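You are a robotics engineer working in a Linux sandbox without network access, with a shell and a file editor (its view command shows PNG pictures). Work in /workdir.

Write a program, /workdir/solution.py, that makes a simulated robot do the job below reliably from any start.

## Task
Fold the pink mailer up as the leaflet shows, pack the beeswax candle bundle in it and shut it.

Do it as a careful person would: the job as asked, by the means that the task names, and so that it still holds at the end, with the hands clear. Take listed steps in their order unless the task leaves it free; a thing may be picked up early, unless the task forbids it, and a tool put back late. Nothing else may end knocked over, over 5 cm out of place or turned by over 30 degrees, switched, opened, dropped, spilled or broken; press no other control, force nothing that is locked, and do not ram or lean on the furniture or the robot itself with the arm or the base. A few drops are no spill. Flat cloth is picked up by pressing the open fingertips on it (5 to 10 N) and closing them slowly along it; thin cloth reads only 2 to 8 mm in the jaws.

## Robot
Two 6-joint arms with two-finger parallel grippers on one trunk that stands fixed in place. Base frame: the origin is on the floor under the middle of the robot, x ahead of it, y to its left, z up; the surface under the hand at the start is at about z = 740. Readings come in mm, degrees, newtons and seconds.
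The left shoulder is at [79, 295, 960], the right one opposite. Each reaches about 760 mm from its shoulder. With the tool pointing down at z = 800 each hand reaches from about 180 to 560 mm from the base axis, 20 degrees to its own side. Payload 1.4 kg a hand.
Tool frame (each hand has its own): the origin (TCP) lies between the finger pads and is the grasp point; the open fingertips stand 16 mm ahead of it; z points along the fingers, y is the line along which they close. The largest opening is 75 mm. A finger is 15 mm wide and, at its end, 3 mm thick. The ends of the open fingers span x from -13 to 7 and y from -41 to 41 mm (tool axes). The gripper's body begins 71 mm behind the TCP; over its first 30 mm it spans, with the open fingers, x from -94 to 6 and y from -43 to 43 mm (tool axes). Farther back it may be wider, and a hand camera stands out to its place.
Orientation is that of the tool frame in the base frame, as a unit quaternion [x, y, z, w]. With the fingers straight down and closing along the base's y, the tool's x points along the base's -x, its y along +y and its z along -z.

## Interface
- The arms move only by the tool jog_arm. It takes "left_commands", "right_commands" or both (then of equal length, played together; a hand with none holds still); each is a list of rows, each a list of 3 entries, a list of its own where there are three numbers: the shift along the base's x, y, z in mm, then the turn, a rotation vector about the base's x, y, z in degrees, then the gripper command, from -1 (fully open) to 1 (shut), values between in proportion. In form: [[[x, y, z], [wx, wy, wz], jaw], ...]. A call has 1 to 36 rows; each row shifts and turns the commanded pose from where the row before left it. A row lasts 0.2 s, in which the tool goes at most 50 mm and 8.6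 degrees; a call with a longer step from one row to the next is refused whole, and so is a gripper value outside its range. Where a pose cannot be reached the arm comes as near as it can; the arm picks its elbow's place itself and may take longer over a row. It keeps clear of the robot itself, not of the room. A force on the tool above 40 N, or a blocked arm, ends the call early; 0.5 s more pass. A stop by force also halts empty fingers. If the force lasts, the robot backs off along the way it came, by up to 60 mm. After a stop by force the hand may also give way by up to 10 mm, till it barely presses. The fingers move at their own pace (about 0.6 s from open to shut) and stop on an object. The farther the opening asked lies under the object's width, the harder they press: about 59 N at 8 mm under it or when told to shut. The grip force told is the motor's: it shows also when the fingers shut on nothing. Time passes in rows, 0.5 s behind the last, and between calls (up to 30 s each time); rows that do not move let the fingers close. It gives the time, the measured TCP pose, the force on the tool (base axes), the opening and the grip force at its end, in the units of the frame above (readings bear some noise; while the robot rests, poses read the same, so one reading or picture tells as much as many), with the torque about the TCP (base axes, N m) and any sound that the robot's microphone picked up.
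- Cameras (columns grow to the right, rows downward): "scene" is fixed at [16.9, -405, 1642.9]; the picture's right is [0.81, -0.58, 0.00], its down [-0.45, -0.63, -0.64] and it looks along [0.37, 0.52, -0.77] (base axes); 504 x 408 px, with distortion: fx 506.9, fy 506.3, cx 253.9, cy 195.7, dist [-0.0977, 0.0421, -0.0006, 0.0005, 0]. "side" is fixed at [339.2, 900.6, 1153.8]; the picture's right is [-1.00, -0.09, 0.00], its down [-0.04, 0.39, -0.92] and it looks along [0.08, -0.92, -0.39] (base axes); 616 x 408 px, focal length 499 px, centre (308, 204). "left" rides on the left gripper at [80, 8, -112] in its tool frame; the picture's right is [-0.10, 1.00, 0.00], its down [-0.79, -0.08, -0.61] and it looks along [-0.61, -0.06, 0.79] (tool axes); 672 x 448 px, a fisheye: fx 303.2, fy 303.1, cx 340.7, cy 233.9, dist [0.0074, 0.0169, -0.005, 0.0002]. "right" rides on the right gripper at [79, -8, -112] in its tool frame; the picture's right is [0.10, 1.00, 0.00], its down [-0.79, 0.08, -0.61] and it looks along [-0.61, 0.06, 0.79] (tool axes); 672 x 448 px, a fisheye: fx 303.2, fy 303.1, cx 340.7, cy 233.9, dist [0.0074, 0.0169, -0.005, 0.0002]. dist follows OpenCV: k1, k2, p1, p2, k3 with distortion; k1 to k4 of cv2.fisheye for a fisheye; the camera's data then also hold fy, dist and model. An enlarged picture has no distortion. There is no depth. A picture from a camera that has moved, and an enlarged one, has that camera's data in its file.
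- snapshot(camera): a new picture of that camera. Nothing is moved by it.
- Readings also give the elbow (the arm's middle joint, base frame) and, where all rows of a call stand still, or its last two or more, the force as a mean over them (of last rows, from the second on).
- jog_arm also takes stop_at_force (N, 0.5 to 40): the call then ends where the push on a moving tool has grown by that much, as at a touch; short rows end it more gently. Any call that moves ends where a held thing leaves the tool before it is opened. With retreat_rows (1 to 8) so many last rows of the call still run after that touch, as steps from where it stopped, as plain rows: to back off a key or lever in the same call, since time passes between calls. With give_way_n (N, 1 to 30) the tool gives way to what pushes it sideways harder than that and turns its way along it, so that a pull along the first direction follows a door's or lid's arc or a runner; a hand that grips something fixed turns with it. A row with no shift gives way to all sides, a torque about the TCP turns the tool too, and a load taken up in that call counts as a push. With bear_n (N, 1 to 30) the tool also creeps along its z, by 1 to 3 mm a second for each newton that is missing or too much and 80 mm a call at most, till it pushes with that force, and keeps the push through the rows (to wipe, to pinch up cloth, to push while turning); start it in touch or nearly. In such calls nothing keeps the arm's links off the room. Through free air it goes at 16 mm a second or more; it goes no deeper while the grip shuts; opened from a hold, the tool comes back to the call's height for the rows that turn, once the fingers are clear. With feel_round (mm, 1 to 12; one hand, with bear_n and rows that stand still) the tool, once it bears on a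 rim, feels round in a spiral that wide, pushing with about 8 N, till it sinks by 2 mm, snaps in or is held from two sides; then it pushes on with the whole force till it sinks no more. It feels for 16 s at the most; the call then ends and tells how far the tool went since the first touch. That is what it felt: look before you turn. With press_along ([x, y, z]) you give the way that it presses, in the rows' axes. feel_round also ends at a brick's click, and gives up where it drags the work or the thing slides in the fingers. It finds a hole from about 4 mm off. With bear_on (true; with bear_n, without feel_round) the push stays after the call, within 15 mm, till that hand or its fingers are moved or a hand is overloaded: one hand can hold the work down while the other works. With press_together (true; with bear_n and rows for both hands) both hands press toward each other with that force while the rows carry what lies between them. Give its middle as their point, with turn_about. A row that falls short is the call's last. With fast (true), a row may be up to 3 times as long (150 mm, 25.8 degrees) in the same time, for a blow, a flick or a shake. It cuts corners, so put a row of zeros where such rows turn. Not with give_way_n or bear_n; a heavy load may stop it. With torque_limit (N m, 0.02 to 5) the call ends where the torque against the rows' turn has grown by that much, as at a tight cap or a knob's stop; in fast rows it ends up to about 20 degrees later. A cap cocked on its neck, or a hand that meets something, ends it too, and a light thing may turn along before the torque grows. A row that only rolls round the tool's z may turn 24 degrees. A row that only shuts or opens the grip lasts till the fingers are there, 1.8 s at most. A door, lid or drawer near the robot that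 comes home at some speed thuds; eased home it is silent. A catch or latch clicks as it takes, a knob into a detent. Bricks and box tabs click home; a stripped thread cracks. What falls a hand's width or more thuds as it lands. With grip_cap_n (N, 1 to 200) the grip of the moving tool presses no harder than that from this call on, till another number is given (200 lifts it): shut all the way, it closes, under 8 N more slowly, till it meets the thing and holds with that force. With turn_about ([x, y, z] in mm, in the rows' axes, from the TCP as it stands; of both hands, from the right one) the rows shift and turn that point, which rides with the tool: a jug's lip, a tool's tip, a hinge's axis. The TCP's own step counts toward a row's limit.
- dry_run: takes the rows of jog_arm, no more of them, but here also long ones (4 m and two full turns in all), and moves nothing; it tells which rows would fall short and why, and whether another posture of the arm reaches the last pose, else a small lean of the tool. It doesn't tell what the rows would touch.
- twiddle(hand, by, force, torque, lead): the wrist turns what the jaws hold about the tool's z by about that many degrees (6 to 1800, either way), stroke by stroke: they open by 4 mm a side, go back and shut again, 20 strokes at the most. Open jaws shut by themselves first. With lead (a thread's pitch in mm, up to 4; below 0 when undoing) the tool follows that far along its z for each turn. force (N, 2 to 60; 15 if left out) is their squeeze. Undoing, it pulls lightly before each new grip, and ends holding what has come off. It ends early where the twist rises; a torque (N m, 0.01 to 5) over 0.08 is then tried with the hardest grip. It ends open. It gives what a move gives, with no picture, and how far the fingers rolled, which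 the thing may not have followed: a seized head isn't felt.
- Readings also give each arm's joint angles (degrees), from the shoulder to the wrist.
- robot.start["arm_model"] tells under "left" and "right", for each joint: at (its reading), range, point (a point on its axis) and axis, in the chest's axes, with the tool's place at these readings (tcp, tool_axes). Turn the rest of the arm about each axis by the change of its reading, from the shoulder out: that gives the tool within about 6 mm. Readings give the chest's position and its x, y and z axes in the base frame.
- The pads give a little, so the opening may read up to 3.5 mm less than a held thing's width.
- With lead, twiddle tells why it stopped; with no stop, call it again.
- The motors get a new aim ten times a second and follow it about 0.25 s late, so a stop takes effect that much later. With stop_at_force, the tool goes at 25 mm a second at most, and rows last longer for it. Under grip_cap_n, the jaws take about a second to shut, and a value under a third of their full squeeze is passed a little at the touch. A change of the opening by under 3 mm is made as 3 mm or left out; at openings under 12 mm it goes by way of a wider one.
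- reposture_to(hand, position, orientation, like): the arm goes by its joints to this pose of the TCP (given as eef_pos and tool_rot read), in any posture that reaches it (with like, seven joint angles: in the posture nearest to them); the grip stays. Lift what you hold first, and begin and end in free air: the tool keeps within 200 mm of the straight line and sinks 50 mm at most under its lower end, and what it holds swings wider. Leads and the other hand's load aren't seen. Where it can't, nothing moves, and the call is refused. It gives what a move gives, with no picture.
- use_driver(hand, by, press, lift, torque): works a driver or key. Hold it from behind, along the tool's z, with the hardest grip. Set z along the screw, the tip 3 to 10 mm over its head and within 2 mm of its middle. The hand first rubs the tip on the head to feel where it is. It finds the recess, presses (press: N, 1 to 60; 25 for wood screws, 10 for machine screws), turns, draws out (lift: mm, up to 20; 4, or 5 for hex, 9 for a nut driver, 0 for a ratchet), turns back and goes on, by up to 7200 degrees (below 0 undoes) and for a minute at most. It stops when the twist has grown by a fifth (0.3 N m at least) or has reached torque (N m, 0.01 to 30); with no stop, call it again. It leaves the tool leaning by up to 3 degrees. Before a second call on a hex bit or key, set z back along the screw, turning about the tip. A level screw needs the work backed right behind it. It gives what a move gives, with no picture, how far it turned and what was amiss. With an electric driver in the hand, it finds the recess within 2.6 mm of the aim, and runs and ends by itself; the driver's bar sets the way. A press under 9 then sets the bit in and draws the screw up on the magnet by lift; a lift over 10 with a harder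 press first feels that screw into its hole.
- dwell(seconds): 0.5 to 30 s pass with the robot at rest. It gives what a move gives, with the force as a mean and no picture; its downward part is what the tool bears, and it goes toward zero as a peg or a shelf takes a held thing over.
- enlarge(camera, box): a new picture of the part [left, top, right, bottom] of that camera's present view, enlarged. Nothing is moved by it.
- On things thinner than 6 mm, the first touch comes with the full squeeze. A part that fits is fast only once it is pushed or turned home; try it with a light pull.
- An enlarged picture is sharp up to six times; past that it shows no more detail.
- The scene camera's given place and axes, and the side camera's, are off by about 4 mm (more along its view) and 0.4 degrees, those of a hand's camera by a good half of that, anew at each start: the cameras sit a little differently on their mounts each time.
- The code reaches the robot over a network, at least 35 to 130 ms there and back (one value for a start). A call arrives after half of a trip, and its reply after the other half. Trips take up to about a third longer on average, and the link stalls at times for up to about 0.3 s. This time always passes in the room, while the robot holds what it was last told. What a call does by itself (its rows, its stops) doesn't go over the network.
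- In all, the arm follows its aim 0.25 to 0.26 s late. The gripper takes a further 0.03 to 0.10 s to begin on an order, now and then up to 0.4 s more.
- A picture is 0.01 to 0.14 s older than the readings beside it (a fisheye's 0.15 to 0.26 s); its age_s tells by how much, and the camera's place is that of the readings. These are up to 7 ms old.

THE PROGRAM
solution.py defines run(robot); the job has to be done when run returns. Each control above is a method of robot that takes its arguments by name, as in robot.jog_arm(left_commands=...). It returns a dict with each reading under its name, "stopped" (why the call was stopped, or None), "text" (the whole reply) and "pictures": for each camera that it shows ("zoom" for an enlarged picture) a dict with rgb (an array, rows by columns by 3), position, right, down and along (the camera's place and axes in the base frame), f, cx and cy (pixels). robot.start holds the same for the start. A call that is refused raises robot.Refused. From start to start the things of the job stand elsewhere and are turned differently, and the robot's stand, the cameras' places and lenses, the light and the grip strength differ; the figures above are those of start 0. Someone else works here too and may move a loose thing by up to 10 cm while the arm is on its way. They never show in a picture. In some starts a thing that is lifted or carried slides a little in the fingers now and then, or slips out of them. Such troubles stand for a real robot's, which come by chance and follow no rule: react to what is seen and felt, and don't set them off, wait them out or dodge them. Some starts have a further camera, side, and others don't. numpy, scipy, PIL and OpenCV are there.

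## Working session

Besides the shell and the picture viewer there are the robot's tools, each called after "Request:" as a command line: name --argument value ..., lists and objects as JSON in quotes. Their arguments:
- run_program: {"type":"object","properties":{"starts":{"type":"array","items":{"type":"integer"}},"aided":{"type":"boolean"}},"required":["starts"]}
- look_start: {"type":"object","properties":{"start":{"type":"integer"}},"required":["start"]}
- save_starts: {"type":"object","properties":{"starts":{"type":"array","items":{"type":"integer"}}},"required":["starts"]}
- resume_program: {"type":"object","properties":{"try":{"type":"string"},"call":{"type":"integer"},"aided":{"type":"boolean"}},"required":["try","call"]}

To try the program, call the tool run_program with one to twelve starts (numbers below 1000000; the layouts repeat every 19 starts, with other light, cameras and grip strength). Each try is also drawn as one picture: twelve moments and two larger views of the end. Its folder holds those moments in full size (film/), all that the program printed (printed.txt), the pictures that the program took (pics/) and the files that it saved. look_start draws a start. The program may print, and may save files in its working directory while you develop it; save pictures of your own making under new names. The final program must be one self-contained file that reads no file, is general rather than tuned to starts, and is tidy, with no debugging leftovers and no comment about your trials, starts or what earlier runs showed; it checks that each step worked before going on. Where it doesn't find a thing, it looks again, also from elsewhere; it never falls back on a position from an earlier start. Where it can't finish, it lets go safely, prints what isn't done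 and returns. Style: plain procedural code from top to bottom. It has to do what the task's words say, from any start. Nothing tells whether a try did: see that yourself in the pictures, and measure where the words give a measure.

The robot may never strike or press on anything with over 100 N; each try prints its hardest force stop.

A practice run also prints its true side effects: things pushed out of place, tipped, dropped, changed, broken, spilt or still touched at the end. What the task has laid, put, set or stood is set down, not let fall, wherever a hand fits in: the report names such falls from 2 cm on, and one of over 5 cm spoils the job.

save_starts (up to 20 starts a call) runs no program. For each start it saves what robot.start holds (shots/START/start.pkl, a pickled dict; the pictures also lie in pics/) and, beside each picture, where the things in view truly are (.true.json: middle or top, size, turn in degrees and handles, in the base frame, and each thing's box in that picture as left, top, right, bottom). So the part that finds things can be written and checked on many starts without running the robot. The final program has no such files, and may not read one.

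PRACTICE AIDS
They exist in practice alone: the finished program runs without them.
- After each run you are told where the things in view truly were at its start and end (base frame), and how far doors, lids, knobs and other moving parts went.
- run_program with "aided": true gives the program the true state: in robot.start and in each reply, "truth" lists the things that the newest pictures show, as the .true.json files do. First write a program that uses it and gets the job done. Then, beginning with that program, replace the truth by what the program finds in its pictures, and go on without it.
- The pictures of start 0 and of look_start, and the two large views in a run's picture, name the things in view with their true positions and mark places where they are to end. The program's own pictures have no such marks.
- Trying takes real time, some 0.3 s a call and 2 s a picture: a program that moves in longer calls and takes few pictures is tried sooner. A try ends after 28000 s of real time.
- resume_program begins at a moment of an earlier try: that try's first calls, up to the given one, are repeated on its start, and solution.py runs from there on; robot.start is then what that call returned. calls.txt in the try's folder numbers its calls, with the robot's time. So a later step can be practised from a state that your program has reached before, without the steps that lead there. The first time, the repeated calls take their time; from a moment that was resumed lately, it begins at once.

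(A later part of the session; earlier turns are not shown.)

View /workdir/m.png

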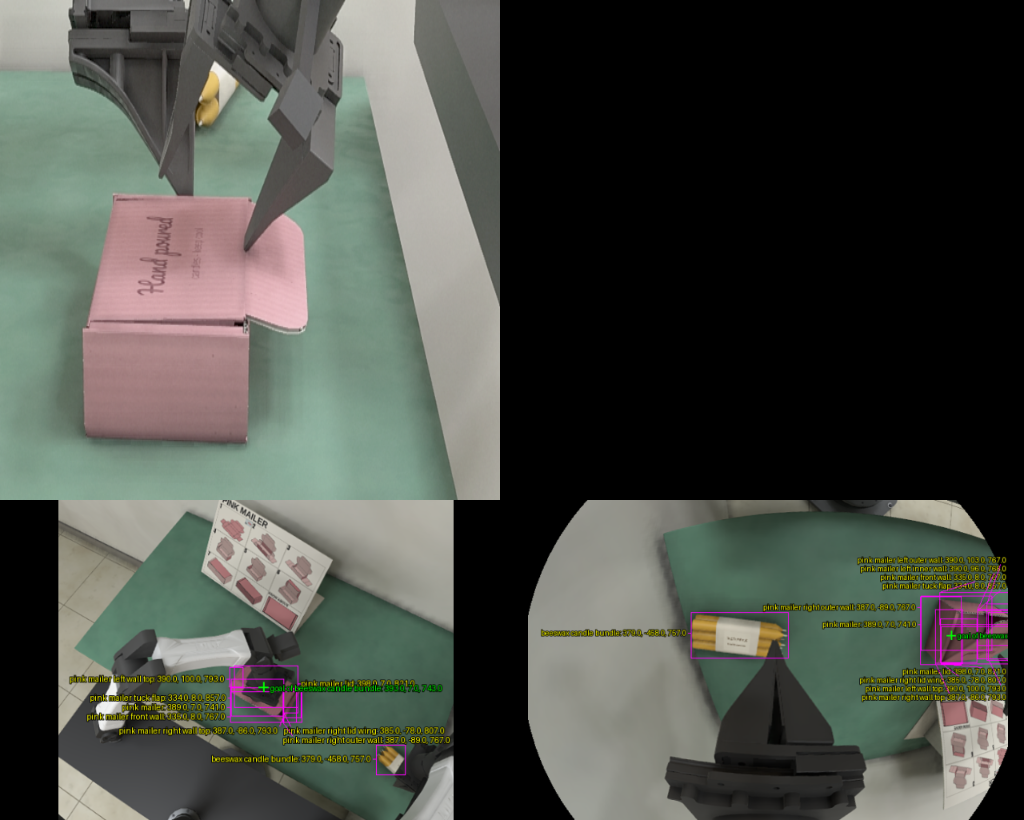

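```bash
cd /workdir; ls; wc -l src/*.py dev/*.py
```

```text
dev
geo.py
m.png
mk.sh
mockall.sh
mont.py
ov.py
ov0.png
ov10.png
pics
rect.py
rect_raw.png
rect_uv.npy
runs
shots
solution.py
src
src_old
start0
   186 src/a_model.py
   265 src/b_arm.py
   256 src/c_vision.py
   498 src/d_steps.py
    20 dev/an1.py
    38 dev/an2.py
    17 dev/an3.py
    12 dev/an4.py
    17 dev/an5.py
    18 dev/an6.py
    12 dev/an7.py
    12 dev/an8.py
    22 dev/e1.py
    17 dev/e10.py
    16 dev/e11.py
    15 dev/e12.py
    32 dev/e13.py
    29 dev/e2.py
    16 dev/e3.py
    26 dev/e4.py
    26 dev/e5.py
    20 dev/e6.py
    22 dev/e7.py
    26 dev/e8.py
    21 dev/e9.py
    26 dev/e9b.py
    37 dev/exp_cal.py
    85 dev/harness.py
    42 dev/kin.py
     5 dev/lib.py
   154 dev/lib1.py
    93 dev/mock.py
    25 dev/opt.py
    20 dev/ov.py
    74 dev/s1.py
    85 dev/s2.py
    23 dev/s3.py
    16 dev/top.py
    57 dev/vis0.py
    15 dev/vt2.py
    11 dev/vt3.py
    26 dev/vtest.py
  2433 total
```

```bash
cd /workdir; cat src/a_model.py src/b_arm.py
```

```text
import re

import cv2
import numpy as np
from scipy.spatial.transform import Rotation

TABLE = 740.0
CARD = 2.6
PRESS = 22.0
JOINTS = [0, 1, 3, 4, 5, 6]
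STIFFNESS = np.array([80, 80, 80, 11.5, 10, 10])
TIP = np.array([0, 0, 16.0])
UP = np.array([0, 0, 1.0])
DOWN = np.diag([-1.0, 1, -1])
HAND_CORNERS = np.array([(x, y * k, z) for k in (-1, 1) for x, y, z in (
    (0, 38, 0), (-94, 50, -65), (6, 50, -65), (-94, 43, -100), (104, 22, -120), (104, 22, -155), (-73, 29, -150),
    (-73, 29, -215), (-15, 29, -215))])

S = {}
ARM = {}
BELIEF = {}


class Trouble(Exception):
    """A step that could not be done."""


# ---------------------------------------------------------------- rotations

def cross(a, b):
    return np.array([a[1] * b[2] - a[2] * b[1], a[2] * b[0] - a[0] * b[2], a[0] * b[1] - a[1] * b[0]])


def about(axis, radians):
    x, y, z = axis
    k = np.array([[0, -z, y], [z, 0, -x], [-y, x, 0]])
    return np.eye(3) + np.sin(radians) * k + (1 - np.cos(radians)) * k @ k


def yawed(degrees):
    return about(UP, np.radians(degrees))


def turned(vector):
    return Rotation.from_rotvec(np.radians(vector)).as_matrix()


def turn_of(matrix):
    return np.degrees(Rotation.from_matrix(matrix).as_rotvec())


def angle_about(axis, a, b):
    return np.arctan2(axis @ cross(a, b), a @ b - (a @ axis) * (b @ axis))


def wrap(degrees):
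    return (degrees + 180) % 360 - 180


def cos(degrees):
    return np.cos(np.radians(degrees))


def sin(degrees):
    return np.sin(np.radians(degrees))


# ---------------------------------------------------------------- the mailer

def both_halves(half):
    return half + [(-u, v) for u, v in half[::-1]]


def rim_of(outline):
    """Points along an outline, about 5 mm apart, and the way along it at each."""
    points, ways = [], []
    for a, b in zip(outline, np.roll(outline, -1, 0)):
        length = np.linalg.norm(b - a)
        count = int(length / 5.5)
        points += [a + (b - a) * (k + 0.5) / count for k in range(count)]
        ways += [(b - a) / length] * count
    return np.c_[points, np.full(len(points), CARD / 2)], np.c_[ways, np.zeros(len(ways))]


def build_panels():
    """Each panel's parent, crease (a point and the way out from it) and outline in the flat blank."""
    ear = [(92.4, 57.4), (139.3, 57.4), (143.2, 61.4), (143.2, 87.3), (118.3, 101.6), (92.4, 103.6)]
    inner = [(153.7, 51.7), (203.7, 48.7), (203.7, 41), (206.7, 37), (206.7, 20), (203.7, 17)]
    wing = [(84.6, 108.7), (91.5, 109.7), (97.5, 113), (105.5, 119.5), (113.5, 129.6), (120.5, 141),
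            (127.2, 153), (127.2, 189.7), (84.6, 204.3)]
    table = {
        "base": (None, (0, 0), (0, 1), both_halves([(95.7, -54), (95.7, 54)])),
        "front": ("base", (0, -54), (0, -1),
                  both_halves([(4, -95.2), (9.5, -100), (11, -105.4), (93.6, -105.4), (93.6, -54)])),
        "back": ("base", (0, 54), (0, 1), both_halves([(93.6, 54), (93.6, 104.9)])),
        "lid": ("back", (0, 104.9), (0, 1), both_halves([(85.7, 104.9), (85.7, 209.7)])),
        "tuck": ("lid", (0, 209.7), (0, 1),
                 both_halves([(80.4, 209.7), (80.4, 234), (78.6, 242.5), (74, 249.7), (66.8, 254.3), (58.4, 256)]))}
    for side, k in (("left", -1), ("right", 1)):
        for name, parent, crease, outline in (
                ("front ear", "front", 92.4, [(u, -v) for u, v in ear]),
                ("back ear", "back", 92.4, ear),
                ("wing", "lid", 84.6, wing),
                ("outer", "base", 95.7, [(95.7, -55.9), (146.7, -55.9), (146.7, 55.9), (95.7, 55.9)]),
                ("top", side + " outer", 146.7, [(146.7, -51.7), (153.7, -51.7), (153.7, 51.7), (146.7, 51.7)]),
                ("inner", side + " top", 153.7, inner + [(u, -v) for u, v in inner[::-1]])):
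            table[side + " " + name] = (parent, (k * crease, 0), (k, 0), [(k * u, v) for u, v in outline])
    panels = {}
    for name, (parent, crease, out, outline) in table.items():
        outline = np.array(outline, float)
        if cv2.contourArea(outline.astype("f4"), oriented=True) < 0:
            outline = outline[::-1]
        filled = cv2.fillPoly(np.zeros((1100, 1100), "u1"), [((outline + 275) * 32).astype("i4")], 1, shift=4)
        panels[name] = dict(parent=parent, crease=np.array([*crease, CARD / 2]), axis=cross((*out, 0), UP),
                            outline=outline, rim=rim_of(outline), filled=filled)
    return panels


PANELS = build_panels()


def hinges_of(name):
    """The panels whose creases carry this panel, its own among them."""
    return [] if name == "base" else hinges_of(PANELS[name]["parent"]) + [name]


def panel_places():
    """For each panel the turn and shift that carry it from the flat blank to where it is in the base frame."""
    places = {"base": box_frame()}
    for name, panel in PANELS.items():
        if panel["parent"]:
            turn, shift = places[panel["parent"]]
            fold = about(panel["axis"], np.radians(angle(name)))
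            places[name] = (turn @ fold, shift + turn @ (panel["crease"] - fold @ panel["crease"]))
    return places


# ---------------------------------------------------------------- what is believed

def start_belief():
    """One vector with a covariance holds the mailer's place and folds and the errors of cameras and arms."""
    spreads = {"place": [300, 300, 100], **{name: [0.5] for name in PANELS if name != "base"}}
    for camera in ("scene", "side"):
        spreads[camera] = [3, 3, 6, 0.4, 0.4, 0.4]
    for hand in ("left", "right"):
        spreads.update({hand: [1.5, 1.5, 2.5, 0.25, 0.25, 0.25], hand + " joints": [1, 1.5, 2, 2.5, 2.5, 2.5],
                        hand + " shift": [6, 2, 2]})
    ends = np.cumsum([len(spread) for spread in spreads.values()])
    BELIEF.update(slot={name: slice(end - len(spread), end) for (name, spread), end in zip(spreads.items(), ends)},
                  mean=np.zeros(ends[-1]), cov=np.diag(np.concatenate(list(spreads.values())) ** 2.0))


def value(name):
    return BELIEF["mean"][BELIEF["slot"][name]]


def doubt(name):
    return np.sqrt(np.diag(BELIEF["cov"])[BELIEF["slot"][name]])


def expect(name, mean, spread):
    """Something has changed: it is now about there, within that spread."""
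    slot = BELIEF["slot"][name]
    BELIEF["mean"][slot] = mean
    BELIEF["cov"][slot, slot] += np.diag(np.ones(slot.stop - slot.start) * np.square(spread))


def angle(name):
    return value(name)[0]


def box_frame():
    x, y, yaw = value("place")
    return yawed(yaw), np.array([x, y, TABLE])


def from_box(point):
    axes, centre = box_frame()
    return centre + np.asarray(point, float) @ axes.T


def to_box(point):
    axes, centre = box_frame()
    return (point - centre) @ axes


# ---------------------------------------------------------------- the arms

def read_pose(reading, hand):
    return np.array(reading[hand + "_eef_pos"]), Rotation.from_quat(reading[hand + "_tool_rot"]).as_matrix()


def read_joints(reading, hand):
    return np.radians(reading[hand + "_joint angles"])[JOINTS]


def read_chain(start, hand):
    model = start["arm_model"][hand]
    chest, origin = np.array(start["chest axes"]).T, np.array(start["chest position"])
    axes = np.array(model["axis"])[JOINTS] @ chest.T
    axes /= np.linalg.norm(axes, axis=1)[:, None]
    points = np.array(model["point"])[JOINTS] @ chest.T + origin
    return dict(at=np.radians(model["at"])[JOINTS], range=np.radians(model["range"])[JOINTS], points=points,
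                axes=axes, wrist=points[5] + axes[5] * ((points[4] - points[5]) @ axes[5]),
                tcp=chest @ np.array(model["tcp"]) + origin,
                tool=Rotation.from_matrix(chest @ np.array(model["tool_axes"]).T).as_matrix())


def forward(chain, q):
    """The TCP, the tool's axes, the Jacobian and a point on each joint's axis."""
    turn, shift, points, axes = np.eye(3), np.zeros(3), [], []
    for point, axis, angle in zip(chain["points"], chain["axes"], q - chain["at"]):
        points.append(turn @ point + shift)
        axes.append(turn @ axis)
        step = about(axis, angle)
        turn, shift = turn @ step, shift + turn @ (point - step @ point)
    tcp, points, axes = turn @ chain["tcp"] + shift, np.array(points), np.array(axes)
    return tcp, turn @ chain["tool"], np.vstack([np.cross(axes, tcp - points).T, axes.T]), points


def inverse(chain, tcp, tool):
    """The joint angles for a pose, elbow up, or None beyond the arm's length."""
    axes, points = chain["axes"], chain["points"]
    turn = tool @ chain["tool"].T
    wrist = tcp + turn @ (chain["wrist"] - chain["tcp"])
    swing = angle_about(axes[0], chain["wrist"] - points[0], wrist - points[0])
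    undo = about(axes[0], -swing)
    turn, wrist = undo @ turn, undo @ (wrist - points[0]) + points[0]
    along = turn @ axes[5]
    sway = np.sign(axes[1] @ cross(axes[4], axes[5])) * (
        np.arcsin(np.clip(axes[1] @ along, -1, 1)) - np.arcsin(axes[1] @ axes[5]))
    swayed = about(axes[4], sway)
    pitch = angle_about(axes[1], swayed @ axes[5], along)
    pitched = about(axes[1], pitch)
    roll = angle_about(axes[5], axes[4], (pitched @ swayed).T @ turn @ axes[4])
    span = wrist - pitched @ (chain["wrist"] - points[3]) - points[1]
    upper, lower = points[2] - points[1], points[3] - points[2]
    bend = (span @ span - upper @ upper - lower @ lower) / (2 * np.linalg.norm(upper) * np.linalg.norm(lower))
    if abs(bend) > 1:
        return None
    elbow = np.arccos(bend) - angle_about(axes[1], upper, lower)
    shoulder = angle_about(axes[1], upper + about(axes[1], elbow) @ lower, span)
    q = chain["at"] + [swing, shoulder, elbow, pitch - shoulder - elbow, sway, roll]
    middle = chain["range"].mean(1)
    return (q - middle + np.pi) % (2 * np.pi) - np.pi + middle


def start_arms():
    for hand in ("left", "right"):
        reading = S["reading"]
        ARM[hand] = dict(chain=read_chain(reading, hand), command=read_pose(reading, hand),
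                         q=read_joints(reading, hand), gap=75.0, push=np.zeros(6), heading=np.zeros(6),
                         drag=np.zeros(6), sag=np.zeros(6), strain=np.zeros(6))


def fingertips(hand, q):
    tcp, tool = forward(ARM[hand]["chain"], q + np.radians(value(hand + " joints")))[:2]
    return tcp + value(hand + " shift") + tool @ TIP, tool


def measured(hand):
    return fingertips(hand, read_joints(S["reading"], hand))


def pose(tip, tool, gap=None, push=None):
    """A pose of the point between the fingertips, with the opening and the force and torque to exert there."""
    return dict(tip=np.array(tip, float), tool=tool, gap=gap, push=np.zeros(6) if push is None else push)


def aimed(hand):
    arm = ARM[hand]
    return pose(*fingertips(hand, arm["q"]), arm["gap"], arm["push"])


def joints_for(hand, goal, spare=1.5):
    arm = ARM[hand]
    q = inverse(arm["chain"], goal["tip"] - value(hand + " shift") - goal["tool"] @ TIP, goal["tool"])
    if q is None:
        return None
    q = q - np.radians(value(hand + " joints"))
    low, high = arm["chain"]["range"].T
    return q if np.degrees(np.minimum(q - low, high - q).min()) > spare else None


def lead_of(arm):
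    """How far the joints' command has to lead to make up for friction, sag and the wanted push."""
    tcp, tool, jacobian, points = forward(arm["chain"], arm["q"])
    weight = np.zeros(6)
    for joint, place, mass in ((1, points[1:3].mean(0), 1.5), (2, points[2:4].mean(0), 1.0), (3, points[4], 0.45),
                               (4, points[5], 0.4), (5, tcp + tool @ [-44, 0, -110], 0.7)):
        weight[:joint + 1] += (jacobian[3:].T * np.cross(place - points, -0.00981 * mass * UP)).sum(1)[:joint + 1]
    friction = np.array([0.33, 0.55, 0.1, 1, 1, 0.9]) + np.array([0, 0.11, 0.175, 0.05, 0, 0]) * abs(weight)
    sag = arm["sag"] - np.array([0, 0.03, 0.04, 0.15, 0.25, 0]) * weight
    force, torque = arm["push"][:3], arm["push"][3:] + cross(tool @ TIP, arm["push"][:3])
    return (np.radians((friction + arm["drag"]) * arm["heading"] + sag) + arm["strain"]
            + jacobian.T @ np.r_[force, torque] / 1000 / STIFFNESS)


def row_to(hand, goal):
    arm = ARM[hand]
    q = joints_for(hand, goal)
    if q is None:
        raise Trouble(f"the {hand} hand cannot reach {goal['tip'].round()}")
    arm["heading"] = np.clip(arm["heading"] + np.degrees(q - arm["q"]) * [12, 4, 5, 5, 5, 5], -1, 1)
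    arm.update(q=q, push=goal["push"], gap=goal["gap"])
    tcp, tool = forward(arm["chain"], q + lead_of(arm))[:2]
    last_tcp, last_tool = arm["command"]
    shift, turn = tcp - last_tcp, turn_of(tool @ last_tool.T)
    excess = max(1, np.linalg.norm(shift) / 49, np.linalg.norm(turn) / 8.5)
    shift, turn = shift / excess, turn / excess
    arm["command"] = (last_tcp + shift, turned(turn) @ last_tool)
    return [shift.tolist(), turn.tolist(), float(np.clip(1 - goal["gap"] / 37.5, -1, 1))]


def in_steps(hand, goals, step, swivel):
    """The poses, one a row, on straight lines through the goals."""
    last, steps = aimed(hand), []
    for goal in goals:
        turn = turn_of(goal["tool"] @ last["tool"].T)
        gap = last["gap"] if goal["gap"] is None else goal["gap"]
        count = 1 + int(max(np.linalg.norm(goal["tip"] - last["tip"]) / step, np.linalg.norm(turn) / swivel,
                            np.linalg.norm((goal["push"] - last["push"])[:3]) / 5))
        for part in np.arange(1, count + 1) / count:
            steps.append(pose(last["tip"] + part * (goal["tip"] - last["tip"]), turned(part * turn) @ last["tool"],
                              gap, last["push"] + part * (goal["push"] - last["push"])))
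        last = steps[-1]
    return steps


def move(ways, step=30, swivel=7, rest=1, free=False, holding=False, **options):
    """Takes the hands through their lists of poses together; in free air it learns the joints' lag.

    Card that slips off the fingers ends the move only where the hand is meant to be holding it.
    """
    steps = {hand: in_steps(hand, goals, step, swivel) for hand, goals in ways.items()}
    first, count = 0, max(map(len, steps.values())) + rest
    for hand, goals in steps.items():
        for goal in goals:
            if joints_for(hand, goal) is None:
                raise Trouble(f"the {hand} hand cannot reach {goal['tip'].round()}")
    while first < count:
        rows = {hand + "_commands": [row_to(hand, goals[min(k, len(goals) - 1)])
                                     for k in range(first, min(first + 36, count))]
                for hand, goals in steps.items()}
        reading = S["reading"] = S["robot"].jog_arm(**rows, **options)
        stop = reading["stopped"] or "out of reach" * ("out of reach" in reading["text"])
        if not stop:
            first += 36
            continue
        pressing = {hand: [aimed(hand)] for hand in ARM if hand not in ways and ARM[hand]["push"].any()}
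        for hand, arm in ARM.items():
            arm.update(command=read_pose(reading, hand), q=read_joints(reading, hand), push=np.zeros(6),
                       strain=np.zeros(6))
        row = re.search(r"row (\d+).*left the tool", stop)
        if holding or not row:
            raise Trouble(f"a move ended early: {stop}")
        if pressing:
            move(pressing)
        first += int(row[1])
        count = max(count, first + 1)
    if free:
        for hand in ways:
            arm = ARM[hand]
            lag = np.clip(np.degrees(arm["q"] - read_joints(reading, hand)), -0.8, 0.8) * (abs(arm["heading"]) > 0.99)
            arm["drag"] += 0.25 * lag * arm["heading"]
            arm["sag"] += 0.15 * lag


def steer(hand, goals, step=5, limit=6):
    """Follows the poses closely against a load of up to so many newtons more than their push.

    After each short step the lag of the soft joints is added to their command, till the hand is next eased.
    """
    arm = ARM[hand]
    most = limit * np.array([0.5, 0.5, 0.4, 0.2, 0.2, 0.06]) / STIFFNESS
    for goal in in_steps(hand, goals, step, 5):
        move({hand: [goal]}, rest=0)
        arm["strain"] = np.clip(arm["strain"] + 0.7 * (arm["q"] - read_joints(S["reading"], hand)), -most, most)


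def ease(hand):
    ARM[hand]["strain"] = np.zeros(6)


def opening(hand):
    return S["reading"][hand + "_gripper_width"]


def lifted(goal, height):
    """That pose without its push and higher by so much."""
    return pose(goal["tip"] + height * UP, goal["tool"], goal["gap"])


def raised(hand, height, gap=None):
    return dict(lifted(aimed(hand), height), gap=gap)


def drawn_back(goal, length):
    """That pose without its push and drawn back along the fingers."""
    return pose(goal["tip"] - length * goal["tool"][:, 2], goal["tool"], goal["gap"])


def other(hand):
    return "right" if hand == "left" else "left"


def sign(hand):
    return 1 if hand == "left" else -1


def at(side, point, roll, lean=(0, 0), gap=0.0, finger=None, push=(0, 0, 0), share=1.0):
    """A pose in the mailer's axes, mirrored in u where side is -1.

    roll is the way that the fingers' slanted edges face, lean the way that the wrist leans in degrees.
    With finger, a direction, the point and share of the push are those of the fingertip on that side.
    """
    flip, axes = np.array([side, 1, 1]), box_frame()[0]
    tilt = turned(cross(UP, np.array([*lean, 0]) * flip))
    tool = axes @ tilt @ yawed(90 + side * (roll - 90)) @ DOWN
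    reach = np.zeros(3)
    if finger is not None:
        reach = tool[:, 1] * gap / 2 * np.sign(tool[:, 1] @ axes @ (np.array([*finger, 0]) * flip))
    force = axes @ (np.array(push) * flip)
    return pose(from_box(np.array(point) * flip) - reach, tool, gap, np.r_[force, cross(reach * share, force)])


def standing(hand, tip, heading, push):
    """Shut fingers on a point of the base frame; they lean as the reach asks."""
    home = np.array([60 - tip[0], sign(hand) * 300 - tip[1], 0])
    span = np.linalg.norm(home)
    slant = home / span * np.clip((span - 410) / 4, 0, 35) + [np.clip((300 - tip[0]) / 2.5, 0, 40), 0, 0]
    return pose(tip, turned(cross(UP, slant)) @ yawed(heading) @ DOWN, 0.0, np.r_[push, 0, 0, 0])


def within_reach(hand, goals):
    """Whether the joints allow all these poses and the hand's command keeps clear of the trunk's beam."""
    for goal in goals:
        q = joints_for(hand, goal, 3)
        if q is None:
            return False
        tip, tool = fingertips(hand, q + lead_of(dict(ARM[hand], q=q, push=goal["push"], heading=0)))
        x, y, z = (tip + HAND_CORNERS @ tool.T).T
        if np.hypot(np.maximum(x - 150, 0), np.maximum(abs(z - 875) - 45, 0)).min() < 30:
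            return False
    return True


def parked(hand):
    return pose((300, sign(hand) * 400, 930), yawed(sign(hand) * 10) @ DOWN)
```

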